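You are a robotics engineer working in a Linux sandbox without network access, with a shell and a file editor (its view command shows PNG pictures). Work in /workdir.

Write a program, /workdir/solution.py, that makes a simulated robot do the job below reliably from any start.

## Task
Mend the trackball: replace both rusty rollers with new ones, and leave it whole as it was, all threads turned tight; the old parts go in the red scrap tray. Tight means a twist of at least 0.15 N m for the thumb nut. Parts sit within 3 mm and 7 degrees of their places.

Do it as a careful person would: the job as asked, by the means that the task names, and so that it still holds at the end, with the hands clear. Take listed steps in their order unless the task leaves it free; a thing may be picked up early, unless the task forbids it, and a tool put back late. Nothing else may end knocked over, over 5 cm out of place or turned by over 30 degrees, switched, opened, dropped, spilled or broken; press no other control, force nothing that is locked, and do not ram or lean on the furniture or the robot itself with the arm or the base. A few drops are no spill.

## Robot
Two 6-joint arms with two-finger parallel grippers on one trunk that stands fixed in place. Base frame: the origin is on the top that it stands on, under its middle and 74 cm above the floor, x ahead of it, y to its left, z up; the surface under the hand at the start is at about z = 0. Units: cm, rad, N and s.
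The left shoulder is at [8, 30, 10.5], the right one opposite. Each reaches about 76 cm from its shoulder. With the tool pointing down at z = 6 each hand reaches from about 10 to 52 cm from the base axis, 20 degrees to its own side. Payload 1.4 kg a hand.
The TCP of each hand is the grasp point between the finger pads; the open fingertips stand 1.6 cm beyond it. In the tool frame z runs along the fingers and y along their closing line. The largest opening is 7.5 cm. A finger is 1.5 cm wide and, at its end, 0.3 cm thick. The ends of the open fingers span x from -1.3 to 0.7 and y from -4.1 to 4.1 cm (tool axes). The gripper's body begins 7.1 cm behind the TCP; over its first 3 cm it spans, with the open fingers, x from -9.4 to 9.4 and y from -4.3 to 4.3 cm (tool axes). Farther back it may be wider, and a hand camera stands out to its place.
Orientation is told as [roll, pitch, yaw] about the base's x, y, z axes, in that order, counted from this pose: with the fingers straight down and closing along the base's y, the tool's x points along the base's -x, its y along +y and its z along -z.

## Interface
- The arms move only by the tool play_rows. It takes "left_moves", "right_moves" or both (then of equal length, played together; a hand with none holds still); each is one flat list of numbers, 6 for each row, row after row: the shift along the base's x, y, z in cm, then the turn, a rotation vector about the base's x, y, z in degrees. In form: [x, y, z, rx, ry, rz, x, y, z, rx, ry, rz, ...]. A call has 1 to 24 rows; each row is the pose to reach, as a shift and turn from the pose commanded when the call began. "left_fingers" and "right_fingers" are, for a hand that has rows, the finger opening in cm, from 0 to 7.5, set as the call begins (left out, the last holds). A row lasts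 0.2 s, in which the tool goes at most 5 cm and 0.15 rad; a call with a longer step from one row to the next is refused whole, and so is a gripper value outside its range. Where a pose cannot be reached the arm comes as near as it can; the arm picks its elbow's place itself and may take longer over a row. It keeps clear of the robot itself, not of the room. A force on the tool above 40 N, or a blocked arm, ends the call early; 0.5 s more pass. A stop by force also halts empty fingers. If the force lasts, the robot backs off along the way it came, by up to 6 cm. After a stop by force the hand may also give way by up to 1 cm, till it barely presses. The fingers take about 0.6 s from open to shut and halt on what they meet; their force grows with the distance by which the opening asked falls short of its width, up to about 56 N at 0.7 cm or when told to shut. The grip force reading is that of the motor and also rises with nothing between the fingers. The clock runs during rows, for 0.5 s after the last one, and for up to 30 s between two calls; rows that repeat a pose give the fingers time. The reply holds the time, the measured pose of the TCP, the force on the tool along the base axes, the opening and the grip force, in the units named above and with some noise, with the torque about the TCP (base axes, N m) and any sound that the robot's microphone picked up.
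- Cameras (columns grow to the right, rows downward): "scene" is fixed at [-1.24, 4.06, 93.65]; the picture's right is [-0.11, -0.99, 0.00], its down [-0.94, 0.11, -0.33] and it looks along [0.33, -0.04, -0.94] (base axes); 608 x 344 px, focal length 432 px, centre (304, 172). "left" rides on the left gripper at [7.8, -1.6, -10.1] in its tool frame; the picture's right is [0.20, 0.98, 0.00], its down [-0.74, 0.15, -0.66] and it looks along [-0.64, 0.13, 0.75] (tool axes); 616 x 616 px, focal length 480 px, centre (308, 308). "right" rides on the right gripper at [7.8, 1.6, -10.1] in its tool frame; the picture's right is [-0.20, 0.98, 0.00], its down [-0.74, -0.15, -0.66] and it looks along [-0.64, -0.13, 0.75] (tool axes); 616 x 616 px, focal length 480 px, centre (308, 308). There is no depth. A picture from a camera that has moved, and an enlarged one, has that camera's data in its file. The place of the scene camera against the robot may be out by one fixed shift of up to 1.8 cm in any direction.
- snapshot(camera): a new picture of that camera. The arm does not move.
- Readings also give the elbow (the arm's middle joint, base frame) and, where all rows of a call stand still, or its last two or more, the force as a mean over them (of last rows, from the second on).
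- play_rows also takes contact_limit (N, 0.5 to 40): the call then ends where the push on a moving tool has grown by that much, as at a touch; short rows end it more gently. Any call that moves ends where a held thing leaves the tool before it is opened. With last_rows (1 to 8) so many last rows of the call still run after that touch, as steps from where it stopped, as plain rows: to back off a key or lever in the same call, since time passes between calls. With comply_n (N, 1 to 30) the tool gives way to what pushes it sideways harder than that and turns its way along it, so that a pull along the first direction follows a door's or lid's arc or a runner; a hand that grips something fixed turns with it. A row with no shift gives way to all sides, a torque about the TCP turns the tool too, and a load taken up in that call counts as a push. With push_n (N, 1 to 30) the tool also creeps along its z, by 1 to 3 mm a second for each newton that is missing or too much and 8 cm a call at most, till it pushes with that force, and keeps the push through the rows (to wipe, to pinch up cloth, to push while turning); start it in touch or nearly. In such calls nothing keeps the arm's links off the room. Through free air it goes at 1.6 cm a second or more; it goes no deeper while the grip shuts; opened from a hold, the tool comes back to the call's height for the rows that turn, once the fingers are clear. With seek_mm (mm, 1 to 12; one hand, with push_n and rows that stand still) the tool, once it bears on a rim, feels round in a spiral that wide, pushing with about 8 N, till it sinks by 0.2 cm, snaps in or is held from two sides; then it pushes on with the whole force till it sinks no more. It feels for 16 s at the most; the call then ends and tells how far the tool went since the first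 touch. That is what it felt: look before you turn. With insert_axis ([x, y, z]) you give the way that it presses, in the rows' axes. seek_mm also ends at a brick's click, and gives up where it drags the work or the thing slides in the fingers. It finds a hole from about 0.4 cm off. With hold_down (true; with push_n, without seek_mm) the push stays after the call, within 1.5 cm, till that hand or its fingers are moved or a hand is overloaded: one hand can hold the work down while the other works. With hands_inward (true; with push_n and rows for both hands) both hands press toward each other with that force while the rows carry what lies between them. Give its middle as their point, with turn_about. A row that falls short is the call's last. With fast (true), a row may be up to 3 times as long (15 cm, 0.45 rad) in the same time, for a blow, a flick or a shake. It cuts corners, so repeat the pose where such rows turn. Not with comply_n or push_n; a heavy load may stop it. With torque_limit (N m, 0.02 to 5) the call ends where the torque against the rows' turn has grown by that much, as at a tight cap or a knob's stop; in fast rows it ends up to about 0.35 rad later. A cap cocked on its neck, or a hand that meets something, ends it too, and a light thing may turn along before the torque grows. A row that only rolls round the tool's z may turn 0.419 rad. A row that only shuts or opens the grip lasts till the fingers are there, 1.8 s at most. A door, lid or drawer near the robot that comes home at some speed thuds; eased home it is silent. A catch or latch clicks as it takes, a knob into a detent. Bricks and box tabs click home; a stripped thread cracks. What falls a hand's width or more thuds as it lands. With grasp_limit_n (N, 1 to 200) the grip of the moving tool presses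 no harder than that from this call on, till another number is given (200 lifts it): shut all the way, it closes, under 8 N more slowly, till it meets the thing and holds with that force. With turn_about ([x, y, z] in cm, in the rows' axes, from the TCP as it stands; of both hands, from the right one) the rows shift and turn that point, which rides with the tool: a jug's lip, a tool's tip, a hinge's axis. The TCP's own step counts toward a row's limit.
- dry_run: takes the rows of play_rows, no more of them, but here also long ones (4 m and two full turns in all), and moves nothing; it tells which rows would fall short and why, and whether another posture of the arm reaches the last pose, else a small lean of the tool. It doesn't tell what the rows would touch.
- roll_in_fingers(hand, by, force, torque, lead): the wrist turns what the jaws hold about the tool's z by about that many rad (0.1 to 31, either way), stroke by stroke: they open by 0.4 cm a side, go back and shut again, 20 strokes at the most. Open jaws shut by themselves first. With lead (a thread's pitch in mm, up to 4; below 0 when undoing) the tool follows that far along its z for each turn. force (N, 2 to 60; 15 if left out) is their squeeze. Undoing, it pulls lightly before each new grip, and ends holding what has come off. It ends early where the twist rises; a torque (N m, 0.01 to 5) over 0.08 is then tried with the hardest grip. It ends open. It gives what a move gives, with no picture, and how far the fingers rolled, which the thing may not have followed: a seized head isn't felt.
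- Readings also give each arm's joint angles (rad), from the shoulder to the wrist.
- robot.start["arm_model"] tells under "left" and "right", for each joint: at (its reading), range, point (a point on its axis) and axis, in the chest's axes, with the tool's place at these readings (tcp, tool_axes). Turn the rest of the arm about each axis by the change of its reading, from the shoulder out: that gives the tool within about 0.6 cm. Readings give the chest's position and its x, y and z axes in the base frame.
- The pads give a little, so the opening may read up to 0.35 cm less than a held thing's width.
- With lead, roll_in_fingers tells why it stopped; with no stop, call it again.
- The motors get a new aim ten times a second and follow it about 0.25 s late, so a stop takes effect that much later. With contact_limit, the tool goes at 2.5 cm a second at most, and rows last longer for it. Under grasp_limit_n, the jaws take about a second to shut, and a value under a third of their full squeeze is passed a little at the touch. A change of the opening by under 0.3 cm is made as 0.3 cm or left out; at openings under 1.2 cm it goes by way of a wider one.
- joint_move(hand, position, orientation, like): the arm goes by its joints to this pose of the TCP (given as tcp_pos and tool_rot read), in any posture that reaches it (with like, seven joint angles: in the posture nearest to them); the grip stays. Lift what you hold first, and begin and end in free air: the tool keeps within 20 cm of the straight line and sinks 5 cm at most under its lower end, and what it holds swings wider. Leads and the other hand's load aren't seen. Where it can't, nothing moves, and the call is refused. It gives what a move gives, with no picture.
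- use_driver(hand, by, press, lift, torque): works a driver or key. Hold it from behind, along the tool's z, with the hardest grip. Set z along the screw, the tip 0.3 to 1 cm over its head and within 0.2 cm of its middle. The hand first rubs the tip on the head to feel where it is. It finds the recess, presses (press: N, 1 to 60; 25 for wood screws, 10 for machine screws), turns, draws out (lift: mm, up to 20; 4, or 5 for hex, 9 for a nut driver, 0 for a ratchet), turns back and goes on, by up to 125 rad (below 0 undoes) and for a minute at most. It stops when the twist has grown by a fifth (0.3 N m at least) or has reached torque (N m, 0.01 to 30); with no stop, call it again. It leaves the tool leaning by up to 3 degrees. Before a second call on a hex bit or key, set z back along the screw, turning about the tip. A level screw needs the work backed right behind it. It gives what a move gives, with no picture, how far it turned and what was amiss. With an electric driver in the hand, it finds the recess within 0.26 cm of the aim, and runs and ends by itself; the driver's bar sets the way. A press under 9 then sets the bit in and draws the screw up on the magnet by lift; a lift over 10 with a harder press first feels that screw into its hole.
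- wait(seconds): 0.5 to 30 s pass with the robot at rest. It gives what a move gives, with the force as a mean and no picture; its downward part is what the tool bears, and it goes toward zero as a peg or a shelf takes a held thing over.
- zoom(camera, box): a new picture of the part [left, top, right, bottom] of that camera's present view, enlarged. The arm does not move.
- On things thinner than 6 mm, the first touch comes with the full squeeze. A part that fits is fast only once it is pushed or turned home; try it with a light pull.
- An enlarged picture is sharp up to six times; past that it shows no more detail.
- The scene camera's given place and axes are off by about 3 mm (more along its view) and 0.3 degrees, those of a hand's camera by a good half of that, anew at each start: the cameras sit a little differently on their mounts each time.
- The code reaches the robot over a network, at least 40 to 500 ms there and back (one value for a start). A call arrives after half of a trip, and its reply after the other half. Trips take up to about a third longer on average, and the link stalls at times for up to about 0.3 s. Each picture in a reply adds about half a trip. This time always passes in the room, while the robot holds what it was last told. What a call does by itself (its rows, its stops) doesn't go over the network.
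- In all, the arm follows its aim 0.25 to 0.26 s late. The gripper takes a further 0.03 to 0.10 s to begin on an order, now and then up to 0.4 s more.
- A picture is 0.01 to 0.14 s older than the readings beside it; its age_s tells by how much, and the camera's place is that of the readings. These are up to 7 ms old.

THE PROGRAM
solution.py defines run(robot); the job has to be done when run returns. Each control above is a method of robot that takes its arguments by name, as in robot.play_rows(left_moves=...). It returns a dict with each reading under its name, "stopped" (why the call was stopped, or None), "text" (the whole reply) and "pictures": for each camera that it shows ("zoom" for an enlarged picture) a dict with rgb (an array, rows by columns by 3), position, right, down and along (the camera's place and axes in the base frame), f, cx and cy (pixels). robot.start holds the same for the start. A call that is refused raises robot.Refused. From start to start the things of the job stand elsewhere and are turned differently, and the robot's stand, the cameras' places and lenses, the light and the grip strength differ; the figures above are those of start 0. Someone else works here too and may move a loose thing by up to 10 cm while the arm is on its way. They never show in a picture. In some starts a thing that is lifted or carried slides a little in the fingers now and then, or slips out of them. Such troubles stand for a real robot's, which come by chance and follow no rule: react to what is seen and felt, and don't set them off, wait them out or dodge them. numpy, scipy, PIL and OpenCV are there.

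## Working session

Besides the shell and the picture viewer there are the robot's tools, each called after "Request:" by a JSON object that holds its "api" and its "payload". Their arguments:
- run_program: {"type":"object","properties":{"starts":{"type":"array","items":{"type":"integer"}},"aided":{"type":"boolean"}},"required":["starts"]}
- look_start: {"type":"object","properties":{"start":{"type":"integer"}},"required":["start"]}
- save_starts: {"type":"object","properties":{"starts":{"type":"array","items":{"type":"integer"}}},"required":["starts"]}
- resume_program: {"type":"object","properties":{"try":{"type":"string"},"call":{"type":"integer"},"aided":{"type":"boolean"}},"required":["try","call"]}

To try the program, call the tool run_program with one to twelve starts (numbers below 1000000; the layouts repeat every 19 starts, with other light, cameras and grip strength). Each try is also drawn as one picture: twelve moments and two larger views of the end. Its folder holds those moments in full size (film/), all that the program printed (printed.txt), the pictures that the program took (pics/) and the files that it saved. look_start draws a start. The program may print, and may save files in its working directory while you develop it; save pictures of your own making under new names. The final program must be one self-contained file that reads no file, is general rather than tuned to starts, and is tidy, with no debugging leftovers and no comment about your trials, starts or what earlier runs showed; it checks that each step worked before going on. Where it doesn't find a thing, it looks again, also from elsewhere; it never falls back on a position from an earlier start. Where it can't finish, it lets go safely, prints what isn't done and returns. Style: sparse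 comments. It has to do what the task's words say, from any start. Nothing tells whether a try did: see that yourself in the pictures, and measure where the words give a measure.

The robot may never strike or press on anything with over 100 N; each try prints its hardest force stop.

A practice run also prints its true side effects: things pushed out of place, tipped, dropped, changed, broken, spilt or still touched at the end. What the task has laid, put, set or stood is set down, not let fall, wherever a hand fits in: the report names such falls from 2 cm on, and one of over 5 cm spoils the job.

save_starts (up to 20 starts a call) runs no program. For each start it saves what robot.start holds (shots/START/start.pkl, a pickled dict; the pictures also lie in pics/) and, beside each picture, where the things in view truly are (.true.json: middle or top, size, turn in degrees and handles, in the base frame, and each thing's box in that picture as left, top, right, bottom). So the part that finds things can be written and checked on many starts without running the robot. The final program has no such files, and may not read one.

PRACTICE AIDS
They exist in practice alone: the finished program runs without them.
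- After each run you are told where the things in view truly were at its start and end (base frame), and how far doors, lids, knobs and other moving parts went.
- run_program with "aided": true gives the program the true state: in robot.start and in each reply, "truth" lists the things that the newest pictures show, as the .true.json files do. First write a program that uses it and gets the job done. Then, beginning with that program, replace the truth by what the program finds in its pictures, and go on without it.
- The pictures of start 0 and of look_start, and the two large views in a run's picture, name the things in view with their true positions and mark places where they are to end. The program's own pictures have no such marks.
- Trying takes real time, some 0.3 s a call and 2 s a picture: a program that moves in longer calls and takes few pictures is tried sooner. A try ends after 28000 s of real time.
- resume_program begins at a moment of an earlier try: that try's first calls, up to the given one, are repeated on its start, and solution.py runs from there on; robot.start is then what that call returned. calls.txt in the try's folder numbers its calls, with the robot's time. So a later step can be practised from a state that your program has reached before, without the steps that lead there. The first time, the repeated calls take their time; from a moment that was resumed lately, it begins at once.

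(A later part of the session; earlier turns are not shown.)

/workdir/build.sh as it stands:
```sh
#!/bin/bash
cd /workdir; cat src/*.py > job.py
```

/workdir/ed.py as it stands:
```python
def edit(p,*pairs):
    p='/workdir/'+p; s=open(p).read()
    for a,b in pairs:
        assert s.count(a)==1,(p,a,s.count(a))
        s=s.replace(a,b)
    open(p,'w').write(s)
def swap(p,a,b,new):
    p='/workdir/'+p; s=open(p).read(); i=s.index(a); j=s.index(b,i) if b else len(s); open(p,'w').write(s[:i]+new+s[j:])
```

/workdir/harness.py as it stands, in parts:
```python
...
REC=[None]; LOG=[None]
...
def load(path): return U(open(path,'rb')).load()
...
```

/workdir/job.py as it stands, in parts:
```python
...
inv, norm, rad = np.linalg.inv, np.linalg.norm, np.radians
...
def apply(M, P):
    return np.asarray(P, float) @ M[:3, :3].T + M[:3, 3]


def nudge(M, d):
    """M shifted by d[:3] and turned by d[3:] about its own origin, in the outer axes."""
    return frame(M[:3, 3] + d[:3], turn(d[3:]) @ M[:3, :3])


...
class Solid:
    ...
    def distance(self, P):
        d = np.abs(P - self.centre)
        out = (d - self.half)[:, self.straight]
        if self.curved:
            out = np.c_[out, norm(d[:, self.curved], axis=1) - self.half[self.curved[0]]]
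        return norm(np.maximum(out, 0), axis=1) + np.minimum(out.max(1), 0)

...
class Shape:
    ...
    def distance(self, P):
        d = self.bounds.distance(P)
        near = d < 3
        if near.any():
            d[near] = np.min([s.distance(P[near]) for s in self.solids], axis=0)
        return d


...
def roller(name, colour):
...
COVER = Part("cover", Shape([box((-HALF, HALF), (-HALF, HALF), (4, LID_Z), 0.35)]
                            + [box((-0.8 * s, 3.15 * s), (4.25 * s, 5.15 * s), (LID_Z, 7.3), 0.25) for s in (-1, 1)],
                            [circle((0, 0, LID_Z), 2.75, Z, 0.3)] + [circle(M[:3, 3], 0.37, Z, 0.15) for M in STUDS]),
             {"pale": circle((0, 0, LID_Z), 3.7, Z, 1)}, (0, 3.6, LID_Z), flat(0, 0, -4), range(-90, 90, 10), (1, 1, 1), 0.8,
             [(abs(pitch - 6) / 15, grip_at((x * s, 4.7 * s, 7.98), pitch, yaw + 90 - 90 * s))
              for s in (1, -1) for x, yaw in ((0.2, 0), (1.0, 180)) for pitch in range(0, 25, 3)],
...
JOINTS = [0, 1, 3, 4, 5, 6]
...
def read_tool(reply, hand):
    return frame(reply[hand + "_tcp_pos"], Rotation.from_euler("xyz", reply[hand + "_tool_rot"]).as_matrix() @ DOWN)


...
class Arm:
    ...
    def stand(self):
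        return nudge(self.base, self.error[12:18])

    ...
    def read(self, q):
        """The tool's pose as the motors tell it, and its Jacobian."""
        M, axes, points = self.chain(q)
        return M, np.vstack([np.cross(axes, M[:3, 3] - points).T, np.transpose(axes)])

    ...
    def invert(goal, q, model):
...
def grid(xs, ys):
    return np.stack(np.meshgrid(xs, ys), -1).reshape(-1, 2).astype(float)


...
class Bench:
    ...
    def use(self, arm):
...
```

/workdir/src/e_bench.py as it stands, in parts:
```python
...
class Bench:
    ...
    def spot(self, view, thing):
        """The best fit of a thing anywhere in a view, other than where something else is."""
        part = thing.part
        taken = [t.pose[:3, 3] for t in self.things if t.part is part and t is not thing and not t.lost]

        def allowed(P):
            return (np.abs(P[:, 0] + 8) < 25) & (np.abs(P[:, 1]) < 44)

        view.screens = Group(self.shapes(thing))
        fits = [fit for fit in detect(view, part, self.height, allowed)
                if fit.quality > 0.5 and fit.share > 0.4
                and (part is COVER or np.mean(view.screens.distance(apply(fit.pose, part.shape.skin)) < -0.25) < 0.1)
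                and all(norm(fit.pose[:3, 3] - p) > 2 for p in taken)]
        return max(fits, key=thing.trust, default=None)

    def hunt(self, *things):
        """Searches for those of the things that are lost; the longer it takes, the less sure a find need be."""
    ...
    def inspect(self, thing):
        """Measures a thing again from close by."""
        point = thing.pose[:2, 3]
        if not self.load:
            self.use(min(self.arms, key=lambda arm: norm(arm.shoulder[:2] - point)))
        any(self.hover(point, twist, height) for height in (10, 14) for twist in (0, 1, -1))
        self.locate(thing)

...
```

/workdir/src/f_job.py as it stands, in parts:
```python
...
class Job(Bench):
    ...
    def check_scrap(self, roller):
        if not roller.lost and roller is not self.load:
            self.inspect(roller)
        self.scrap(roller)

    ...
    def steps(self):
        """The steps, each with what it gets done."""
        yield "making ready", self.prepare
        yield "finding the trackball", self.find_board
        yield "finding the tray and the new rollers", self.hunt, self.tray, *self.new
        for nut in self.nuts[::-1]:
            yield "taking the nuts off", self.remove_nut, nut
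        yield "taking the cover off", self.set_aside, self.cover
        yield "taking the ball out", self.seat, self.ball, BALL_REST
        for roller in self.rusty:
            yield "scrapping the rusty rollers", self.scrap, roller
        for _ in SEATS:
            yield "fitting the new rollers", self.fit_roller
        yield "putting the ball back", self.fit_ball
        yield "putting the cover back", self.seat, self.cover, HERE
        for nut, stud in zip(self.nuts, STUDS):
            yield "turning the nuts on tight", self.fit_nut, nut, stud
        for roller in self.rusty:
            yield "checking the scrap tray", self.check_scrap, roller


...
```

```bash
cd /workdir; python - <<'E'
from ed import *
edit('src/e_bench.py',
('''            return (np.abs(P[:, 0] + 8) < 25) & (np.abs(P[:, 1]) < 44)
''','''            return np.all(np.abs(P[:, :2] + (8, 0)) < (25, 44), 1) & (norm(P[:, :2] - self.arm.stand[:2, 3], axis=1) > 6)

        def sunk(fit):
            return np.mean(view.screens.distance(apply(fit.pose, part.shape.skin)) < -0.8 * part.grain)
'''),
('''                if fit.quality > 0.5 and fit.share > 0.4
                and (part is COVER or np.mean(view.screens.distance(apply(fit.pose, part.shape.skin)) < -0.25) < 0.1)
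''','''                if fit.quality > 0.5 and fit.share > 0.4 and (part is COVER or sunk(fit) < 0.1)
'''),
('''        """Measures a thing again from close by."""
        point''','''        """Measures a thing again from close by."""
        self.hunt(thing)
        point'''))
edit('src/f_job.py',
('''self.hunt, self.tray, *self.new
''','''self.hunt, self.tray, *self.new
        for thing in [self.tray] + self.new:
            yield "finding the tray and the new rollers", self.inspect, thing
'''),
('''        if not roller.lost and roller is not self.load:
            self.inspect(roller)''','''        if roller is not self.load:
            self.inspect(roller)'''))
E
./build.sh; ls runs | grep 021; grep -n -B14 -A3 MISHAP runs/021_start38/trace.txt | cut -c1-210
```

```text
021_start38
021_start39
021_start40
021_start41
021_start42
021_start43
021_start44
021_start45
021_start46
021_start47
145-#214   travel left (8.91 13.97 8.57 y-15 l0) 3.8s
146-#215   load ball 0.78/0.76 [-0.01 0.00 0.04 0.0 -0.0 0.0] (9.05 13.97 7.46 y-15) w5.61 case - ar 0.55/62[0.08 0.01 0.07 -0.0 -0.2 0.0]
147-#221    settle z6.70 [-0.01 0.05 0.53] -> [0.13 0.00 0.29 -0.4 -0.4 0.1] n5 F[-4.1, 2.0, -3.8] T[-0.01, -0.05, 0.0] w5.61 g26
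148-#222   load ball 0.75/0.76 [0.00 0.00 -0.00 -0.0 0.0 0.0] (8.85 13.99 5.25 y-15) w5.61 case - ar -
149-#224    grip (7.0,) (8.87 13.93 5.72 y-15 l0) F[-0.5, 0.0, -0.8] T[0.04, -0.01, 0.01] w7.00 g0
150-#226   locate ball 0.78/0.94 [-0.14 0.00 -0.12 0.0 0.0 0.0] (9.00 14.00 4.66 y0) seated case - ar - ar 0.78/66[0.09 0.07 0.12 -0.0 -0.3 0.1]
151-#226 CHECKPOINT 07 t=323
152-#226 STEP 7 scrapping the rusty rollers
153-#227   travel left (-11.83 30.52 15.10 y2 l3) 4.7s
154-#228   travel right (3.34 -0.15 9.01 y90 l11) 3.8s
155-#229   locate rusty roller 0.68/0.98 [-0.08 0.03 -0.09 0.2 -0.0 -0.1] (3.35 0.00 3.60 y90) seated case 0.67/243[0.05 0.00 -0.00 -0.0 0.1 0.2]
156-#232    settle z6.42 [0.02 0.11 0.13] -> [0.04 0.06 -0.02 -0.3 -0.3 -0.0] n2 F[-4.0, -3.3, -3.1] T[-0.05, -0.09, 0.0] w2.79 g0
157-#233   locate rusty roller 0.67/0.99 [-0.07 0.04 -0.08 0.2 -0.0 0.0] (3.35 0.00 3.60 y90) seated case 0.65/240[0.04 0.01 -0.00 0.1 0.0 0.1]
158-#234    settle z4.92 [0.19 0.30 0.77] -> [0.19 0.30 0.77 0.5 -0.7 -0.0] n0 F[4.9, 5.2, 1.8] T[-0.03, 0.03, 0.02] w2.79 g0
159:#234 MISHAP Mishap: the hand was stopped on its way down
160-#234 RECOVER {'keep': True}
161-#235    grip (3.99,) (3.15 -0.79 4.04 y90 l9) F[2.1, 4.5, 1.7] T[-0.02, 0.09, -0.04] w4.01 g0
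162-#237   travel right (3.29 -0.46 8.87 y90 l10) 2.4s
163-#238   locate rusty roller 0.68/0.98 [-0.08 0.04 -0.08 0.1 -0.0 0.0] (3.35 0.00 3.60 y90) seated case 0.67/245[0.02 -0.00 -0.00 0.0 0.1 0.1]
164-#239    settle z6.42 [-0.02 0.03 0.05] -> [-0.02 0.03 0.05 0.5 -0.4 -0.1] n0 F[4.6, 4.7, 2.1] T[-0.06, 0.01, 0.0] w2.79 g0
165-#240   locate rusty roller 0.68/0.99 [-0.07 0.06 -0.10 0.2 -0.0 0.0] (3.35 0.00 3.60 y90) seated case 0.67/239[0.02 0.00 0.00 0.1 0.0 0.1]
166-#246    settle z4.92 [0.12 0.10 0.27] -> [0.16 0.23 0.33 0.3 -0.9 -0.0] n5 F[-2.7, -2.3, -2.5] T[0.01, -0.02, 0.02] w2.79 g0
167-#247   locate rusty roller 0.64/0.97 [-0.07 0.05 -0.08 0.2 -0.0 -0.0] (3.35 0.00 3.60 y90) seated case 0.63/223[0.04 0.01 0.00 0.1 -0.0 0.1]
168-#251    settle z4.42 [0.06 0.03 0.13] -> [-0.00 0.00 -0.03 -0.0 -0.1 -0.0] n3 F[2.0, 1.7, 0.6] T[-0.04, -0.01, -0.03] w2.79 g0
169-#252    grip (0, 30) (3.30 -0.38 4.45 y90 l10) F[-2.7, -2.8, 0.3] T[0.03, -0.04, -0.01] w1.33 g24
170-#255   load rusty roller 0.66/0.57 [-0.09 0.00 0.05 -0.0 -0.1 -0.1] (3.17 -0.12 5.60 y90) w1.29 case 0.61/650[0.00 -0.04 -0.05 -0.1 0.1 -0.2] ar 0.64/58[-0.00 0.00 0.00 -0.0 0.0 -0.0]
171-#255   peer (array([-14.07, -27.28]), 0, 9) None
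172-#256   spot scrap tray None 0.0s
173-#256   locate scrap tray None None (-14.07 -27.28 1.18 y132)  case 0.60/653[-0.00 -0.01 -0.00 -0.0 -0.0 -0.0] ar 0.65/58[0.00 0.00 -0.00 -0.0 0.0 -0.0]
174:#256 MISHAP Mishap: a scrap tray is not where it was
175-#256 RECOVER {'keep': True}
176-#257   load rusty roller 0.68/0.58 [-0.02 -0.00 0.03 -0.0 -0.1 -0.1] (3.17 -0.09 5.58 y90) w1.29 case 0.61/653[-0.00 -0.00 0.00 -0.0 -0.0 -0.1] ar 0.65/58[0.00 0.00 -0.00 -0.0 0.0 0.0]
177-#259   travel right (-16.86 -28.24 13.07 y20 l5) 4.5s
178-#260   peer (array([-14.07, -27.28]), 0) case 0.72/240[0.02 0.12 0.20 0.2 -0.3 0.1] ar 0.61/364[-0.05 -0.01 0.00 0.0 0.0 -0.0]
179-#260   spot scrap tray ('0.69/0.82', '(-13.98 -27.21 1.49 y132)') 1.3s
180-#260   peer (array([-13.98, -27.21]), 0, 9) None
181-#261   locate scrap tray 0.68/0.82 [0.02 -0.03 0.02 0.7 0.7 0.3] (-13.89 -27.20 1.43 y133)  case 0.72/240[0.00 0.00 0.00 0.0 -0.0 -0.0] ar 0.61/357[0.01 -0.01 0.00 0.0 0.0 0.0]
182-#262   travel right (-11.60 -29.20 6.22 y42 l3) 5.0s
183-#263   load rusty roller 0.78/0.58 [-0.01 0.00 0.01 -0.0 -0.1 -0.0] (-11.08 -28.89 5.32 y42) w1.29 case - ar 0.56/212[0.22 0.07 0.09 0.2 -0.4 -0.0]
184-#265    grip (2.8,) (-11.88 -29.32 3.79 y42 l3) F[-1.2, 0.0, -1.0] T[-0.03, 0.0, -0.04] w2.79 g0
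185-#267   spot rusty roller None 0.5s
186-#267   locate rusty roller None None (-11.35 -28.94 2.74 y43)  case - ar 0.58/231[0.12 0.10 0.02 0.2 -0.2 0.1]
187:#267 MISHAP Mishap: a rusty roller is not where it was
188-#267 RECOVER {'keep': False}
189-#268    grip (3.99,) (-11.84 -29.38 6.43 y42 l3) F[1.9, 1.3, 0.9] T[0.02, -0.03, -0.01] w4.01 g0
190-#270   travel right (-14.19 -29.61 12.99 y13 l4) 2.2s
191-#271   peer (array([-11.35, -28.94]), 0) case - ar 0.62/335[0.00 0.08 0.05 0.1 -0.2 0.0]
192-#271   spot rusty roller ('0.56/0.49', '(-19.02 -33.19 1.05 y-138)') 1.2s
193-#272   travel right (-19.18 -33.43 6.17 y45 l17) 4.6s
194-#273   spot rusty roller ('0.54/0.47', '(-6.16 -40.20 1.36 y-90)') 0.8s
195-#273   locate rusty roller 0.54/0.47 [12.86 -7.01 0.31 0.4 -0.6 47.9] (-6.16 -40.20 1.36 y-90)  case - ar 0.59/86[0.30 -0.04 0.10 0.0 -0.7 -0.2]
196-#275   travel right (-6.38 -39.98 6.58 y-89 l1) 10.9s
197-#276   spot rusty roller None 0.1s
198-#276   locate rusty roller None None (-6.16 -40.20 1.36 y-90)  case - ar -
199:#276 MISHAP Mishap: a rusty roller is not where it was
200-#276 RECOVER {'keep': True}
201-#277    grip (3.99,) (-6.43 -40.02 6.60 y-89 l1) F[-1.1, 1.7, -1.1] T[0.0, -0.01, -0.01] w4.01 g0
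202-#279   travel right (-9.00 -39.45 13.07 y-17 l4) 3.4s
--
254-#319   peer (array([-14., -26.]), 1.4) case 0.71/267[0.04 0.01 0.05 0.1 -0.2 -0.1] ar 0.60/426[-0.08 -0.05 -0.02 0.1 0.0 -0.1]
255-#319   spot rusty roller None 1.5s
256-#320   travel right (-17.69 -12.60 12.92 y140 l4) 4.8s
257-#321   peer (array([-16., -10.]), 1.4) case - ar 0.83/69[0.03 -0.01 0.00 -0.0 -0.0 -0.1]
258-#321   spot rusty roller None 0.2s
259-#322   travel right (-2.54 -15.41 13.04 y113 l5) 3.3s
260-#323   peer (array([  0., -14.]), 1.4) case 0.71/490[-0.11 0.11 0.04 0.2 0.0 0.2] ar 0.59/384[0.03 0.03 -0.04 0.0 0.0 0.1]
261-#323   spot rusty roller None 1.7s
262-#324   travel right (2.99 -28.50 13.00 y88 l4) 4.7s
263-#325   peer (array([  6., -28.]), 1.4) case 0.75/207[-0.04 0.10 0.12 0.2 -0.1 0.2] ar 0.65/254[0.04 0.08 -0.03 -0.0 -0.0 0.1]
264-#325   spot rusty roller ('0.55/0.52', '(1.82 0.36 2.98 y119)') 1.6s
265-#326   travel right (1.57 -0.18 7.99 y122 l28) 6.0s
266-#327   spot rusty roller None 2.7s
267-#327   locate rusty roller None None (1.82 0.36 2.98 y119)  case 0.61/471[-0.00 -0.06 -0.11 -0.1 0.1 -0.1] ar 0.53/86[0.00 -0.00 -0.00 0.0 0.0 -0.0]
268:#327 MISHAP Mishap: a rusty roller is not where it was
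269-#327 RECOVER {'keep': True}
270-#328    grip (3.99,) (1.58 -0.27 7.90 y122 l28) F[-0.7, 0.3, -0.8] T[-0.02, -0.01, 0.0] w4.01 g0
271-#330   travel right (-0.10 -1.75 13.16 y47 l8) 4.9s
--
357-#392   travel right (-16.51 -27.37 12.92 y-56 l4) 3.2s
358-#393   peer (array([-14., -26.]), -1.4) case - ar 0.64/165[0.06 -0.03 0.03 -0.1 -0.1 -0.1]
359-#393   spot rusty roller ('0.59/0.98', '(-11.52 -28.91 2.81 y42)') 1.1s
360-#393 CHECKPOINT 08 t=677
361-#393 STEP 8 scrapping the rusty rollers
362-#394   travel right (-0.53 3.23 8.83 y0 l10) 7.4s
363-#395   locate rusty roller 0.72/1.00 [0.02 0.02 -0.02 0.0 -0.2 0.1] (0.00 3.35 3.60 y0) seated case 0.71/246[-0.00 -0.01 0.01 0.0 0.0 0.0]
364-#401    settle z6.42 [0.16 -0.14 0.39] -> [-0.03 -0.14 0.15 -0.2 0.0 0.3] n5 F[1.2, 0.2, -1.3] T[0.01, -0.04, 0.05] w2.79 g0
365-#402   locate rusty roller 0.71/0.94 [0.02 0.02 0.01 0.0 -0.0 0.0] (0.00 3.35 3.60 y0) seated case 0.71/221[-0.01 -0.00 -0.01 -0.0 -0.0 0.0]
366-#408    settle z4.92 [-0.08 -0.03 0.19] -> [-0.00 -0.06 0.06 0.3 0.2 -0.2] n5 F[-2.9, -3.1, -0.6] T[-0.05, -0.02, -0.03] w2.79 g0
367-#409   locate rusty roller 0.70/0.92 [0.02 0.02 0.01 0.0 -0.1 0.0] (0.00 3.35 3.60 y0) seated case 0.70/215[-0.00 -0.01 -0.00 -0.0 0.0 0.0]
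368-#415    settle z4.42 [0.06 0.04 0.35] -> [0.18 0.07 0.28 0.3 -0.4 -0.0] n5 F[2.4, 2.9, 0.4] T[-0.01, -0.01, -0.02] w2.79 g0
369-#416    grip (0, 30) (-0.73 3.43 4.08 y0 l10) F[2.8, 2.5, 3.1] T[-0.16, 0.1, 0.06] w2.14 g29
370-#417    grip (0, 30) (-0.73 3.43 4.10 y0 l10) F[2.1, 1.2, -0.8] T[0.05, 0.07, 0.04] w2.14 g28
371:#417 MISHAP Mishap: the fingers missed a rusty roller
372-#417 RECOVER {'keep': True}
373-#418    grip (3.34,) (-0.74 3.44 4.10 y0 l10) F[-1.3, -2.5, -0.9] T[0.0, 0.0, 0.02] w3.33 g0
374-#420   travel right (-0.48 3.25 8.97 y0 l10) 2.9s
375-#421   locate rusty roller 0.71/1.00 [0.01 0.02 -0.00 0.0 0.1 0.1] (0.00 3.35 3.60 y0) seated case 0.71/246[-0.01 -0.00 0.00 -0.0 0.0 0.0]
376-#427    settle z6.42 [0.05 0.04 0.42] -> [0.20 0.08 0.22 0.2 -0.2 0.1] n5 F[-3.9, -5.4, -2.1] T[0.01, 0.02, 0.03] w2.82 g0
377-#428   locate rusty roller 0.70/0.96 [0.02 0.02 0.00 0.0 -0.2 0.1] (0.00 3.35 3.60 y0) seated case 0.70/227[-0.00 -0.01 -0.00 -0.0 0.0 0.0]
378-#429    settle z4.92 [0.03 0.03 -0.02] -> [0.03 0.03 -0.02 -0.3 -0.1 -0.1] n0 F[1.4, 3.4, 0.3] T[-0.09, 0.02, -0.05] w2.82 g0
379-#430   locate rusty roller 0.71/0.94 [0.01 0.02 0.03 0.0 0.1 0.0] (0.00 3.35 3.60 y0) seated case 0.71/217[-0.00 -0.01 -0.02 -0.0 -0.0 -0.0]
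380-#436    settle z4.42 [0.04 0.04 0.01] -> [0.15 0.05 0.01 0.2 0.1 -0.3] n5 F[6.0, 7.5, 1.3] T[0.01, 0.07, 0.02] w2.82 g0
381-#437    grip (0, 30) (-0.59 3.37 4.09 y0 l10) F[-0.1, -1.2, 0.4] T[0.09, -0.04, 0.0] w1.29 g25
382-#440   load rusty roller 0.78/0.52 [0.08 -0.04 -0.02 -0.1 -0.0 -0.5] (-0.16 3.10 5.75 y1) w1.29 case 0.58/543[0.06 -0.07 -0.01 -0.1 0.0 -0.1] ar 0.56/47[0.00 -0.00 -0.01 -0.0 -0.0 -0.0]
383-#440   peer (array([-13.89, -27.2 ]), 0, 9) None
384-#441   spot scrap tray None 0.0s
385-#441   locate scrap tray None None (-13.89 -27.20 1.43 y133)  case 0.58/542[-0.01 0.00 -0.01 -0.0 0.0 0.0] ar 0.59/47[0.00 -0.00 -0.00 -0.0 -0.0 -0.0]
386:#441 MISHAP Mishap: a scrap tray is not where it was
387-#441 RECOVER {'keep': True}
388-#442   load rusty roller 0.79/0.52 [0.01 -0.01 -0.01 0.0 0.0 0.1] (-0.16 3.10 5.76 y1) w1.29 case 0.58/542[-0.00 0.00 0.00 0.0 0.0 0.0] ar 0.57/47[0.00 -0.00 -0.00 -0.0 0.0 -0.0]
389-#444   travel right (-16.62 -28.35 13.11 y21 l4) 4.4s
390-#445   peer (array([-13.89, -27.2 ]), 0) case 0.71/225[0.02 0.03 0.04 0.1 -0.1 0.0] ar 0.59/359[-0.06 -0.05 0.03 -0.0 -0.0 0.0]
391-#445   spot scrap tray ('0.69/0.81', '(-14.05 -27.21 1.49 y132)') 1.6s
392-#445   peer (array([-14.05, -27.21]), 0, 9) None
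393-#446   locate scrap tray 0.69/0.81 [-0.02 -0.01 0.03 0.2 0.2 0.1] (-14.02 -27.20 1.46 y132)  case 0.68/245[-0.00 0.00 0.00 0.0 -0.0 -0.0] ar 0.60/359[-0.00 -0.01 0.00 -0.0 0.0 0.0]
394-#447   travel right (-12.83 -25.85 5.84 y42 l3) 5.2s
395-#448   load rusty roller 0.77/0.52 [0.00 -0.00 0.00 -0.0 -0.0 -0.0] (-12.42 -25.66 5.35 y42) w1.29 case - ar 0.46/129[0.12 -0.05 0.04 -0.1 -0.2 -0.1]
396-#450    grip (2.8,) (-12.85 -25.90 3.56 y42 l4) F[-2.6, -0.6, -0.5] T[0.07, -0.03, -0.05] w2.79 g0
397-#452   spot rusty roller None 1.4s
398-#452   locate rusty roller None None (-12.39 -25.71 2.76 y42)  case - ar 0.59/213[-0.01 0.06 0.01 0.1 0.0 0.2]
399:#452 MISHAP Mishap: a rusty roller is not where it was
400-#452 RECOVER {'keep': False}
401-#453    grip (3.99,) (-12.73 -25.89 6.13 y42 l4) F[1.0, 1.3, 0.0] T[0.02, 0.0, -0.05] w3.98 g0
402-#455   travel right (-15.15 -26.97 13.08 y23 l4) 2.0s
--
429-#510   load new roller 0.72/0.60 [-0.00 0.00 0.00 0.0 -0.1 0.0] (3.22 0.06 3.77 y90) w1.29 case 0.61/387[0.01 -0.08 -0.07 -0.2 0.1 -0.1] ar -
430-#512    grip (2.8,) (3.25 -0.18 4.55 y90 l6) F[-1.0, -2.0, -0.1] T[0.0, -0.02, 0.0] w2.79 g0
431-#514   locate new roller 0.71/1.00 [0.01 0.07 -0.01 0.1 -0.0 0.1] (3.35 0.00 3.60 y90) seated case 0.70/246[0.00 -0.02 -0.02 0.1 0.1 -0.0]
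432-#514 CHECKPOINT 10 t=834
433-#514 STEP 10 fitting the new rollers
434-#516   travel right (-2.27 -26.82 7.55 y124 l2) 7.0s
435-#517   locate new roller 0.72/1.00 [0.14 0.03 0.16 0.0 0.1 0.4] (-2.10 -26.72 2.40 y125)  case - ar 0.52/50[0.05 0.08 0.07 0.1 -0.2 -0.0]
436-#519    settle z5.28 [0.07 0.08 0.05] -> [0.01 0.05 0.01 -0.0 -0.2 0.1] n1 F[0.0, 1.1, -1.3] T[-0.05, -0.01, -0.03] w2.79 g0
437-#520   locate new roller 0.73/1.00 [-0.00 0.01 0.03 -0.1 -0.1 -0.0] (-2.11 -26.70 2.41 y125)  case - ar 0.54/45[0.04 0.01 0.01 0.0 -0.1 0.0]
438-#521    settle z3.80 [-0.00 -0.01 -0.08] -> [-0.00 -0.01 -0.08 0.1 -0.2 0.4] n0 F[0.4, -1.2, 2.1] T[0.02, 0.06, 0.03] w2.79 g0
439-#522   locate new roller 0.71/1.00 [-0.06 0.09 -0.03 -0.2 -0.1 0.2] (-2.17 -26.61 2.38 y125)  case - ar -
440-#528    settle z3.26 [0.00 0.09 -0.08] -> [0.02 -0.04 0.02 -0.1 0.1 0.1] n5 F[3.4, 1.7, 1.6] T[0.01, 0.05, 0.03] w2.79 g0
441-#529    grip (0, 30) (-2.09 -26.75 3.22 y125 l1) F[2.1, 0.7, -0.6] T[-0.02, 0.0, 0.07] w1.33 g24
442-#532   load new roller None [0.00 0.00 0.00 0.0 0.0 0.0] (-2.38 -26.78 4.99 y125) w1.29 case - ar -
443:#532 MISHAP Mishap: a new roller is not properly in the hand
444-#532 RECOVER {'keep': True}
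445-#533   load new roller None [0.00 0.00 0.00 0.0 0.0 0.0] (-2.38 -26.78 5.00 y125) w1.29 case - ar -
446-#535   travel right (-11.82 -5.95 5.88 y57 l0) 4.3s
--
611-#902    grip (0,) (5.23 -5.01 8.05 y148 l6) F[4.6, 3.5, 2.2] T[-0.05, 0.18, 0.04] w2.21 g56
612-#903 !! play_rows stopped in row 23 (right hand): the torque grew by the amount asked; the commanded pose is now the measured one stopped in row 23 (right hand): the torque grew by the amount asked; the com
613-#903    wind -1.71 [0.09 -0.06 0.09 -1.0 0.1 102.6] F[6.1, 6.5, 3.4] T[-0.15, -0.09, -0.09] w2.18 g56
614-#950    twist_home True [0.09, 0.23, 0.33, 0.32, 0.34, 0.38, 0.28, 0.35, 0.19, 0.26, 0.23, 0.2, 0.32, 0.46, 0.29, 0.24, 0.22, 0.28, 0.26, 0.27, 0.26, 0.24, 0.27, 0.4, 0.3, 0.31, 0.29, 0.28, 0.28, 0.33, 0.35
615-#951    grip (0,) (4.73 -4.71 8.07 y-15 l7) F[-1.4, -2.9, 0.5] T[0.26, -0.08, 0.0] w2.18 g56
616-#952    grip (3.7,) (4.78 -4.86 8.12 y-14 l8) F[-4.1, -2.8, -0.7] T[0.0, 0.03, 0.0] w3.71 g0
617-#954   gauge -0.027 -> -0.126 case 0.76/84[-0.03 -0.01 -0.02 -0.0 0.1 -0.0] ar -
618-#954 CHECKPOINT 15 t=1452
619-#954 STEP 15 checking the scrap tray
620-#954   peer (array([-11.52, -28.91]), 0, 10) None
621-#955   travel right (-13.97 -29.51 10.54 y72 l5) 5.1s
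622-#956   peer (array([-11.52, -28.91]), 1, 10) case - ar 0.59/232[-0.06 0.02 0.08 0.1 -0.1 0.0]
623-#957   spot rusty roller None 1.4s
624-#957   locate rusty roller None None (-11.52 -28.91 2.81 y42)  case - ar 0.58/237[-0.00 -0.01 0.01 -0.0 0.0 0.0]
625:#957 MISHAP Mishap: a rusty roller is not where it was
626-#957 RECOVER {'keep': True}
627-#958    grip (4.91,) (-13.94 -29.51 10.67 y72 l5) F[-2.1, -0.2, -3.0] T[-0.01, 0.01, -0.01] w4.90 g0
628-#960   travel right (-14.13 -29.66 12.89 y15 l4) 3.0s
629-#961   peer (array([-11.52, -28.91]), 0) case - ar 0.61/258[0.03 0.02 0.05 0.0 -0.2 0.1]
630-#961   spot rusty roller ('0.63/0.45', '(-19.50 -32.94 2.64 y-137)') 1.5s
631-#962   travel right (-19.09 -33.48 8.00 y49 l31) 5.3s
632-#963   spot rusty roller None 1.3s
633-#963   locate rusty roller None None (-19.50 -32.94 2.64 y-137)  case - ar 0.65/676[0.21 -0.13 0.00 -0.0 -0.4 0.2]
634:#963 MISHAP Mishap: a rusty roller is not where it was
635-#963 RECOVER {'keep': True}
636-#964    grip (3.99,) (-18.83 -33.55 8.02 y49 l31) F[-2.7, 1.1, -3.4] T[0.0, -0.04, 0.02] w3.98 g0
637-#965   peer (array([-19.5 , -32.94]), 0) None
--
712-#1018   spot rusty roller None 0.1s
713-#1019   travel left (1.07 26.35 12.88 y79 l4) 3.2s
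714-#1020   peer (array([ 4., 26.]), 1.4) case - ar 0.61/315[0.08 -0.01 0.17 0.0 -0.4 0.1]
715-#1020   spot rusty roller None 0.1s
716-#1021   travel left (-11.96 29.92 15.20 y3 l3) 4.1s
717-#1022   travel right (-16.49 -27.31 13.19 y-54 l4) 3.2s
718-#1023   peer (array([-14., -26.]), -1.4) case - ar 0.64/166[0.06 -0.06 0.01 -0.1 -0.1 -0.1]
719-#1023   spot rusty roller ('0.60/0.98', '(-11.21 -29.04 2.76 y43)') 1.4s
720-#1023 CHECKPOINT 16 t=1592
721-#1023 STEP 16 checking the scrap tray
722-#1024   travel right (-14.71 -27.02 10.05 y23 l4) 6.7s
723-#1025   peer (array([-12.01, -26.06]), 0, 10) case - ar 0.60/275[0.02 -0.01 0.07 0.0 -0.2 -0.2]
724-#1026   spot rusty roller None 0.7s
725-#1026   locate rusty roller None None (-12.01 -26.06 2.71 y45)  case - ar 0.59/276[-0.00 0.00 0.00 -0.0 0.0 -0.0]
726:#1026 MISHAP Mishap: a rusty roller is not where it was
727-#1026 RECOVER {'keep': True}
728-#1027    grip (5.18,) (-14.70 -27.04 10.09 y23 l4) F[-2.3, -1.3, -2.4] T[0.04, -0.04, 0.03] w5.20 g0
729-#1029   travel right (-14.60 -27.33 13.02 y23 l4) 1.6s
```

```bash
cd /workdir; python - <<'E'
from harness import *
from job import *
import glob
L=pickle.load(open('runs/021_start38/log.pkl','rb'))
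REC[0]=None
class R: start=pickle.load(open('shots/0/start.pkl','rb'))
for a,b in ((227,235),(394,416),(426,437)):
  for n,name,kw,r in L:
    if a<=n<=b and name=='play_rows':
        h='left' if 'left_moves' in kw else 'right'; m=np.reshape(kw[h+'_moves'],(-1,6))
        print(n,h[0],len(m),m[-1],'->',r[h+'_tcp_pos'],np.round(np.array(r[h+'_joint angles'])[[0,1,3,4,5,6]]*1000).astype(int),r[h+'_wrist_force'],r[h+'_width'])
  print()
E
```

```text
227 l 14 [-20.85  16.88   6.75   1.39   2.92  16.84] -> [24.74, 33.41, 15.21] [-141 -147 1852 1431 1574 -145] [3.8, -0.8, 3.8] 7.0
228 r 16 [ 15.22  36.21  -5.94   6.1  -10.79  92.05] -> [39.6, 3.01, 9.44] [ 810  827  763 1382 1480 -791] [-5.9, -6.0, -2.4] 2.79
230 r 4 [-0.11 -0.45 -1.9  -0.22 -0.35 -1.6 ] -> [39.53, 2.77, 6.74] [ 808  812  901 1278 1482 -778] [6.6, 7.4, 1.5] 2.79
231 r 1 [-0.05  0.13 -0.05  0.27  0.7   0.42] -> [39.52, 2.8, 6.71] [ 806  812  901 1276 1477 -780] [0.6, -0.4, -1.1] 2.79
232 r 1 [0.02 0.05 0.11 0.23 0.07 0.03] -> [39.51, 2.81, 6.89] [ 806  812  894 1281 1475 -780] [-4.0, -3.3, -3.1] 2.79
234 r 3 [ 0.02 -0.41 -2.6  -1.65  0.2  -0.74] -> [39.43, 2.5, 4.62] [ 806  808  990 1204 1482 -777] [4.9, 5.2, 1.8] 2.79
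235 r 2 [-0.13 -0.1   0.01  0.28  0.22  0.45] -> [39.42, 2.41, 4.5] [ 805  810  993 1204 1484 -780] [2.1, 4.5, 1.7] 4.01

394 r 21 [16.07 31.5  -3.87 -8.83 -5.9  56.09] -> [35.66, 6.38, 9.17] [ 876  855  723 1424 1735  843] [-5.1, -7.4, -3.0] 2.79
396 r 4 [-0.12  0.35 -1.97  1.31 -0.4  -0.86] -> [35.55, 6.77, 6.4] [ 883  838  864 1302 1735  850] [0.8, 0.2, 0.8] 2.79
397 r 1 [ 0.46 -0.43 -0.01 -0.76 -0.07 -0.39] -> [35.67, 6.56, 6.42] [ 878  836  866 1304 1735  848] [0.5, 1.1, -0.7] 2.79
398 r 1 [-0.22  0.23  0.25  0.5   0.38  0.25] -> [35.69, 6.68, 7.0] [ 878  838  840 1321 1731  848] [-5.7, -7.1, -3.8] 2.79
399 r 1 [ 0.03 -0.14 -0.69 -0.62 -0.02  0.  ] -> [35.62, 6.69, 6.6] [ 881  836  857 1309 1737  850] [6.2, 6.3, 1.4] 2.79
400 r 1 [ 0.18  0.08  0.03 -0.24 -0.92  0.79] -> [35.8, 6.75, 6.47] [ 883  838  860 1297 1745  840] [-5.2, -7.0, -2.2] 2.79
401 r 1 [-0.14 -0.01  0.4   0.89  1.17 -1.2 ] -> [35.74, 6.75, 6.64] [ 880  836  855 1304 1735  852] [1.2, 0.2, -1.3] 2.79
403 r 2 [ 0.24 -0.22 -1.35 -0.14 -0.95  0.75] -> [35.86, 6.64, 5.16] [ 878  836  918 1248 1738  843] [8.3, 9.7, 1.9] 2.79
404 r 1 [-0.36  0.3   0.01  0.53  0.54  0.01] -> [35.63, 6.72, 4.91] [ 881  831  937 1234 1737  845] [6.3, 5.8, 1.5] 2.79
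405 r 1 [ 0.27 -0.18 -0.06 -0.65  0.08 -0.44] -> [35.68, 6.55, 4.92] [ 878  831  935 1241 1735  845] [-2.7, -3.6, -2.7] 2.79
406 r 1 [-0.05  0.12  0.29 -0.15 -0.47  0.27] -> [35.79, 6.75, 5.38] [ 880  831  916 1250 1737  845] [-2.8, -3.6, -1.9] 2.79
407 r 1 [-0.44 -0.62 -0.78 -1.72  0.94 -0.01] -> [35.64, 6.43, 5.32] [ 880  831  920 1260 1744  845] [5.1, 6.3, 2.8] 2.79
408 r 1 [ 0.4   0.74  0.25  1.77 -0.95  0.15] -> [35.77, 6.66, 5.27] [ 880  831  920 1248 1742  845] [-2.9, -3.1, -0.6] 2.79
410 r 1 [-0.06 -0.19 -0.19  0.7   0.42  0.29] -> [35.66, 6.6, 4.48] [ 878  829  956 1218 1733  843] [4.5, 6.5, 1.6] 2.79
411 r 1 [ 0.06  0.11  0.46 -0.05 -0.6  -0.36] -> [35.71, 6.56, 4.6] [ 878  826  956 1220 1735  843] [1.2, 1.3, -2.1] 2.79
412 r 1 [-0.18  0.11 -0.36 -0.02  1.03  0.14] -> [35.69, 6.73, 4.95] [ 878  827  941 1229 1731  843] [-1.4, -1.0, -1.5] 2.79
413 r 1 [ 0.08 -0.24 -0.61 -0.96 -0.48 -0.1 ] -> [35.61, 6.78, 4.75] [ 881  827  949 1222 1735  845] [5.3, 7.5, 2.3] 2.79
414 r 1 [ 0.02 -0.15  0.13  0.15  0.56 -0.25] -> [35.62, 6.51, 4.51] [ 878  826  958 1222 1733  845] [4.2, 4.5, 1.6] 2.79
415 r 1 [-0.11  0.21  0.3   0.16 -0.22  0.23] -> [35.54, 6.56, 4.54] [ 880  826  958 1222 1733  845] [2.4, 2.9, 0.4] 2.79
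416 r 2 [-0.14 -0.02 -0.5  -0.2   0.18  0.06] -> [35.39, 6.71, 4.48] [ 883  827  960 1220 1731  846] [2.8, 2.5, 3.1] 2.14

426 r 1 [-0.28 -0.28  0.06  0.36  1.07 -0.29] -> [35.58, 6.29, 6.43] [ 876  826  883 1300 1735  848] [7.5, 10.4, 2.5] 2.82
427 r 1 [ 0.26  0.34  0.24  0.54 -1.16  0.16] -> [35.6, 6.43, 6.55] [ 878  827  878 1300 1738  848] [-3.9, -5.4, -2.1] 2.82
429 r 2 [-0.11 -0.06 -1.37  0.31  0.49  0.64] -> [35.76, 6.58, 5.35] [ 876  820  937 1237 1733  843] [1.4, 3.4, 0.3] 2.82
431 r 1 [ 0.16 -0.16 -0.97 -0.74 -0.12 -1.14] -> [35.79, 6.53, 4.86] [ 876  820  955 1222 1738  853] [3.7, 4.7, 2.9] 2.82
432 r 1 [-0.21  0.35  0.25  0.69  0.09  1.39] -> [35.63, 6.66, 4.61] [ 880  820  965 1211 1735  843] [-2.6, -4.1, -1.8] 2.82
433 r 1 [ 0.36 -0.2   0.36 -0.24 -0.53 -0.76] -> [35.83, 6.55, 4.67] [ 876  820  965 1210 1735  843] [0.6, 2.0, 0.0] 2.82
434 r 1 [-0.33  0.28  0.14  0.59  0.57  0.36] -> [35.67, 6.59, 4.75] [ 878  820  962 1216 1731  843] [-2.7, -3.3, -2.9] 2.82
435 r 1 [ 0.19 -0.09  0.07 -0.64 -0.82 -0.1 ] -> [35.79, 6.66, 4.9] [ 880  820  955 1218 1740  843] [-1.6, -2.2, -2.3] 2.82
436 r 1 [-0.32 -0.48 -0.56 -1.33  0.62  0.11] -> [35.67, 6.52, 4.84] [ 880  820  958 1222 1742  843] [6.0, 7.5, 1.3] 2.82
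437 r 2 [-0.08  0.29 -0.05  0.88  0.14  0.11] -> [35.63, 6.59, 4.51] [ 880  820  970 1210 1738  843] [-0.1, -1.2, 0.4] 1.29
```

```bash
cd /workdir; cat > t9.py <<'E'
from harness import *
from job import *
import glob
import matplotlib; matplotlib.use('Agg'); import matplotlib.pyplot as plt
runs=sys.argv[1:]
fig,ax=plt.subplots(len(runs),6,figsize=(18,3.2*len(runs)),squeeze=False)
for i,run in enumerate(runs):
    L=pickle.load(open('runs/%s/log.pkl'%run,'rb'))
    j=load('runs/%s/cp_00.pkl'%run)[1][1]
    a=j.arms[1]; aim=a.aim.copy(); q=a.q.copy(); out=[]
    for n,name,kw,r in L:
        if name=='play_rows' and 'right_moves' in kw:
            m=np.reshape(kw['right_moves'],(-1,6)); 
            for row in m:
                M=nudge(a.read(aim)[0],np.r_[row[:3],rad(row[3:])]); 
                t=a.invert(M,aim if row is m[0] else q,a.read)
            q2=a.invert(read_tool(r,'right'),np.array(r['right_joint angles'])[JOINTS],a.read)
            t=a.invert(M,q2,a.read)
            if r['stopped'] or t is None: aim=q2; q=q2; continue
            if r['right_width']>2.5: out.append(np.r_[n,len(m),q2-q,t-q2,q2])
            aim=t; q=q2
    o=np.array(out)
    for k in range(6):
        s=o[:,1]==1
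        f=lambda d:np.sign(d)*np.log10(1+np.abs(d)*1e3)
        ax[i,k].scatter(f(o[~s,2+k]),o[~s,8+k]*1e3,c=o[~s,16],s=8,cmap='jet'); ax[i,k].scatter(f(o[s,2+k]),o[s,8+k]*1e3,c='k',s=6); ax[i,k].set_ylim(-22,22); ax[i,k].grid(); ax[i,k].set_title(run+' j%d'%k)
plt.tight_layout(); plt.savefig('v/a.png',dpi=80)
E
python t9.py 021_start38 021_start41 021_start43
```

```text
Traceback (most recent call last):
  File "/workdir/t9.py", line 4, in <module>
    import matplotlib; matplotlib.use('Agg'); import matplotlib.pyplot as plt
    ^^^^^^^^^^^^^^^^^
ModuleNotFoundError: No module named 'matplotlib'
```

View /workdir/v/a.png

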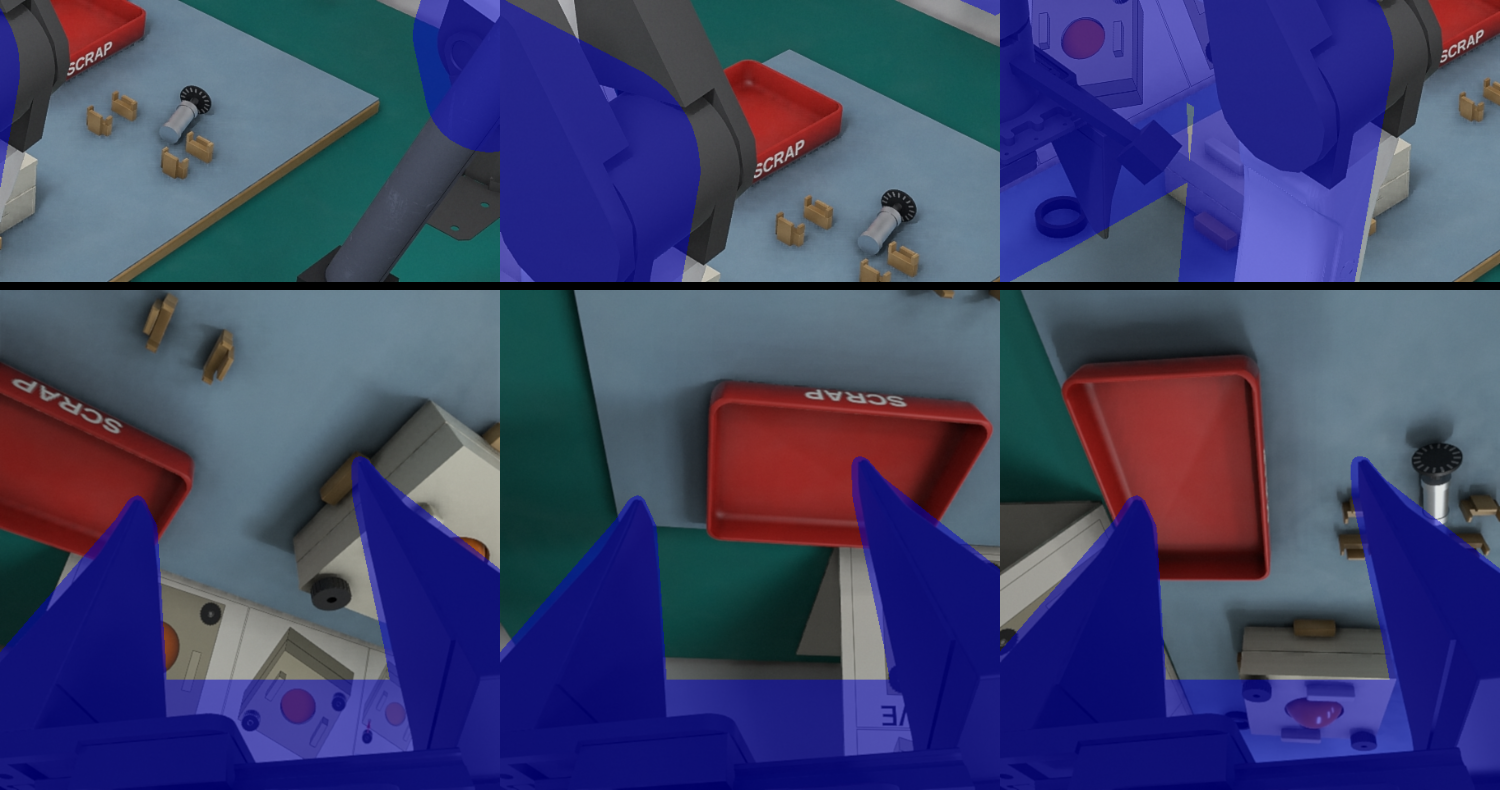

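```bash
cd /workdir; cat > t9.py <<'E'
from harness import *
from job import *
import glob
runs=sys.argv[1:]
for i,run in enumerate(runs):
    L=pickle.load(open('runs/%s/log.pkl'%run,'rb'))
    j=load('runs/%s/cp_00.pkl'%run)[1][1]
    a=j.arms[1]; aim=a.aim.copy(); q=a.q.copy(); out=[]
    for n,name,kw,r in L:
        if name=='play_rows' and 'right_moves' in kw:
            row=np.reshape(kw['right_moves'],(-1,6))[-1]
            M=nudge(a.read(aim)[0],np.r_[row[:3],rad(row[3:])]); 
            q2=a.invert(read_tool(r,'right'),np.array(r['right_joint angles'])[JOINTS],a.read)
            t=a.invert(M,q2,a.read)
            if r['stopped'] or t is None: aim=q2; q=q2; continue
            if r['right_width']>2.5: out.append(np.r_[n,len(kw['right_moves'])/6,q2-q,t-q2,q2])
            aim=t; q=q2
    o=np.array(out); print(run,len(o))
    for k in range(5):
        s='  j%d '%k
        for lo,hi in ((-9,-.1),(-.1,-.015),(-.015,-.002),(.002,.015),(.015,.1),(.1,9)):
            e=o[(o[:,2+k]>lo)&(o[:,2+k]<hi),8+k]*1e3
            s+='| %5.1f ±%4.1f n%-3d'%(np.median(e),1.48*np.median(np.abs(e-np.median(e))),len(e)) if len(e) else '|'+' '*17
        print(s)
    if i==0:
        for r in o[(o[:,0]>=228)&(o[:,0]<=251)|(o[:,0]>=394)&(o[:,0]<=416)]: print(int(r[0]),int(r[1]),np.round(r[2:8]*1e3).astype(int),np.round(r[8:14]*1e3).astype(int))
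        print(np.round(load('runs/%s/cp_08.pkl'%run)[1][1].arms[1].lag*1e3,1))
E
python t9.py 021_start38 021_start41 021_start43
```

```text
021_start38 281
  j0 |  -2.1 ± 5.4 n43 |  -0.2 ± 2.1 n8  |   0.1 ± 2.2 n41 |   0.4 ± 2.6 n30 |   0.3 ± 3.6 n5  |   3.9 ± 4.3 n41 
  j1 |  -6.1 ± 5.3 n26 |  -8.8 ± 6.9 n23 |  -5.2 ±13.3 n31 |  12.4 ±16.1 n34 |   8.8 ± 5.5 n18 |  13.3 ± 9.7 n33 
  j2 | -12.5 ± 7.1 n38 | -12.5 ± 6.5 n32 | -17.6 ±10.9 n40 |  -6.9 ±14.4 n42 |   0.6 ±11.4 n42 |   7.6 ± 4.9 n32 
  j3 |  -6.1 ± 8.5 n14 |  -6.5 ± 7.0 n50 |  -3.4 ± 5.5 n46 |   5.0 ± 6.5 n56 |   7.9 ± 6.6 n36 |   5.4 ± 6.0 n22 
  j4 |   1.1 ± 2.6 n15 |  -4.6 ± 1.5 n13 |  -3.9 ± 3.0 n73 |   5.1 ± 4.0 n83 |   4.7 ± 2.5 n21 |   2.5 ± 4.6 n13 
228 16 [  932   969 -1102   -39   -93  -668] [  1  23 -25   8  -2  -5]
230 4 [  -2  -16  137 -106    3   14] [  0 -10   3  -5   6   5]
231 1 [-1  1  0  0 -4 -1] [  0   0 -14   8  -3  -1]
232 1 [-1 -3 -2  2 -3  0] [ -1   3 -18   8  -4  -1]
234 3 [ -1  -1  92 -75   7   2] [  0  11 -18   7   8   7]
235 2 [ 0  1  4 -1  3 -2] [-1  0 -4  0 -3  1]
236 6 [   0   12 -138  128   -2   -1] [-1  8 -2  2  2 -1]
237 5 [  3  14 -99  69   1   7] [ 3 12 -8  3 -1  1]
239 4 [  2  -6 110 -98   0  -4] [  4 -28  35 -28   0  -6]
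241 2 [  2 -17  95 -80   2   2] [  2 -19   8 -10  -1   5]
242 1 [ -5   0   9 -17  -2  -1] [ 3 -2 -7  1  8  0]
243 1 [ 2 -1 -3 17 -4 -1] [  4  -1 -24   9  -2  -1]
244 1 [ -1   0 -30  12   1   1] [ 0 -2 -3 -2 -1 -3]
245 1 [  0  -1  29 -17  -5   0] [-1 -1 -4  0 -5 -2]
246 1 [-1  1 -2  7 -1  0] [ -1  -3 -19   4  -6  -1]
248 1 [  1  -7  24 -27   8   4] [  2 -15   4  -6   6   4]
249 1 [ 0  1  1 -1  7  1] [ -2  -2 -13   8   0  -3]
250 1 [-1  0 -6  4 -5 -2] [  0  -2 -13   7  -3   0]
251 1 [ 0  1 -4  3 -3  0] [-1 -2  5 -5 -6 -2]
394 21 [  774  1367 -1460    45   154  -211] [  8  25 -36  17   7  -7]
396 4 [   7  -17  142 -124    1    7] [ 4 -9 -5  0  0  6]
397 1 [-5  1 -2  6 -2  0] [  0   2 -24  13  10   1]
398 1 [  0   1 -25  17  -3  -1] [  2   2 -11   3   2   2]
399 1 [  4   0  16 -12   7   3] [-1  3 -2 -3  2 -2]
400 1 [  1   0   6 -13   8 -13] [ 1  3 -8  2  8 -2]
401 1 [ -4  -2  -3   7 -11  12] [ -3   4 -20  16  -5   3]
403 2 [ -2  -1  61 -56   3  -8] [ -2 -18  15 -12   4  -6]
404 1 [  4  -5  18 -13  -2   2] [ -1 -14  -2   0  -7  -1]
405 1 [-3  0 -1  5  0 -1] [ -3   2 -27  15   0   2]
406 1 [  1   1 -19   9   1   1] [  1   1 -20  15   7   0]
407 1 [ 1 -1  3 11  8 -1] [2 2 6 7 6 2]
408 1 [  0   2  -1 -10  -3  -1] [ 3  0 -1 -8  2  2]
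410 1 [ -3  -4  38 -31 -10   0] [ -1 -15   2  -6  -3  -8]
411 1 [-1 -3  0  1  2 -1] [  3 -12 -16   6   5   2]
412 1 [  2   1 -16  11  -2   1] [  1   0 -10   4  -6   0]
413 1 [ 3  0  8 -7  2  0] [ 0  2  3 -4  9  1]
414 1 [-4  0 10 -1  1  1] [ -2   2 -12   7  -1   0]
415 1 [ 2 -1  0  1  0  1] [  1   2 -23  13   0   0]
[[ -2.1  -5.6 -11.9  -9.7  -6.3  -8.4]
 [  7.   13.3   5.2   3.    5.7  10.2]]
021_start41 142
  j0 |  -4.3 ± 2.9 n17 |  -6.1 ± 2.5 n2  |   1.0 ± 3.5 n11 |   2.7 ± 2.8 n16 |   5.3 ± 1.2 n7  |   4.7 ± 1.7 n15 
  j1 |  -9.2 ± 7.8 n10 | -10.7 ± 2.8 n10 |  -9.9 ± 7.9 n38 |  -2.7 ±17.6 n26 |  13.9 ± 5.7 n6  |  11.9 ± 7.2 n6  
  j2 | -15.4 ±14.5 n9  | -12.5 ±14.9 n7  |   1.2 ±11.5 n27 |  -2.3 ±10.2 n33 |   4.3 ± 8.6 n21 |   3.5 ± 7.0 n16 
  j3 |  -8.1 ± 5.1 n7  |  -4.5 ± 8.9 n15 |  -2.9 ± 8.4 n39 |   5.7 ± 7.6 n37 |   8.1 ± 7.6 n20 |   7.5 ± 0.8 n5  
  j4 |  -3.5 ± 2.8 n13 |  -4.3 ± 2.0 n4  |  -4.3 ± 2.2 n39 |   3.6 ± 2.2 n32 |   5.4 ± 1.3 n6  |   4.8 ± 3.1 n12 
021_start43 170
  j0 |  -1.1 ± 2.8 n28 |  -6.5 ± 0.0 n1  |  -3.9 ± 3.2 n40 |   4.9 ± 3.2 n23 |   3.3 ± 0.0 n1  |   1.2 ± 3.2 n15 
  j1 |  -8.6 ± 7.2 n9  | -12.3 ± 5.8 n11 | -12.9 ± 3.2 n18 |   9.7 ±10.2 n36 |  10.7 ± 2.2 n6  |   8.4 ± 7.4 n7  
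  j2 |   3.1 ±14.9 n7  |  -9.3 ± 4.7 n11 |   4.6 ±13.7 n27 |   4.4 ± 8.1 n26 |   7.4 ± 4.0 n25 |   9.2 ± 7.6 n9  
  j3 |  -4.4 ± 4.9 n6  |  -7.8 ± 4.3 n29 |  -6.9 ± 4.0 n33 |  -0.3 ± 8.0 n43 |   5.1 ± 2.9 n12 |  -1.6 ±13.0 n6  
  j4 |  -8.5 ± 3.3 n2  |  -4.6 ± 4.1 n6  |  -5.6 ± 3.0 n58 |   3.5 ± 2.7 n58 |   4.3 ± 4.2 n6  |   8.4 ± 0.0 n1  
```

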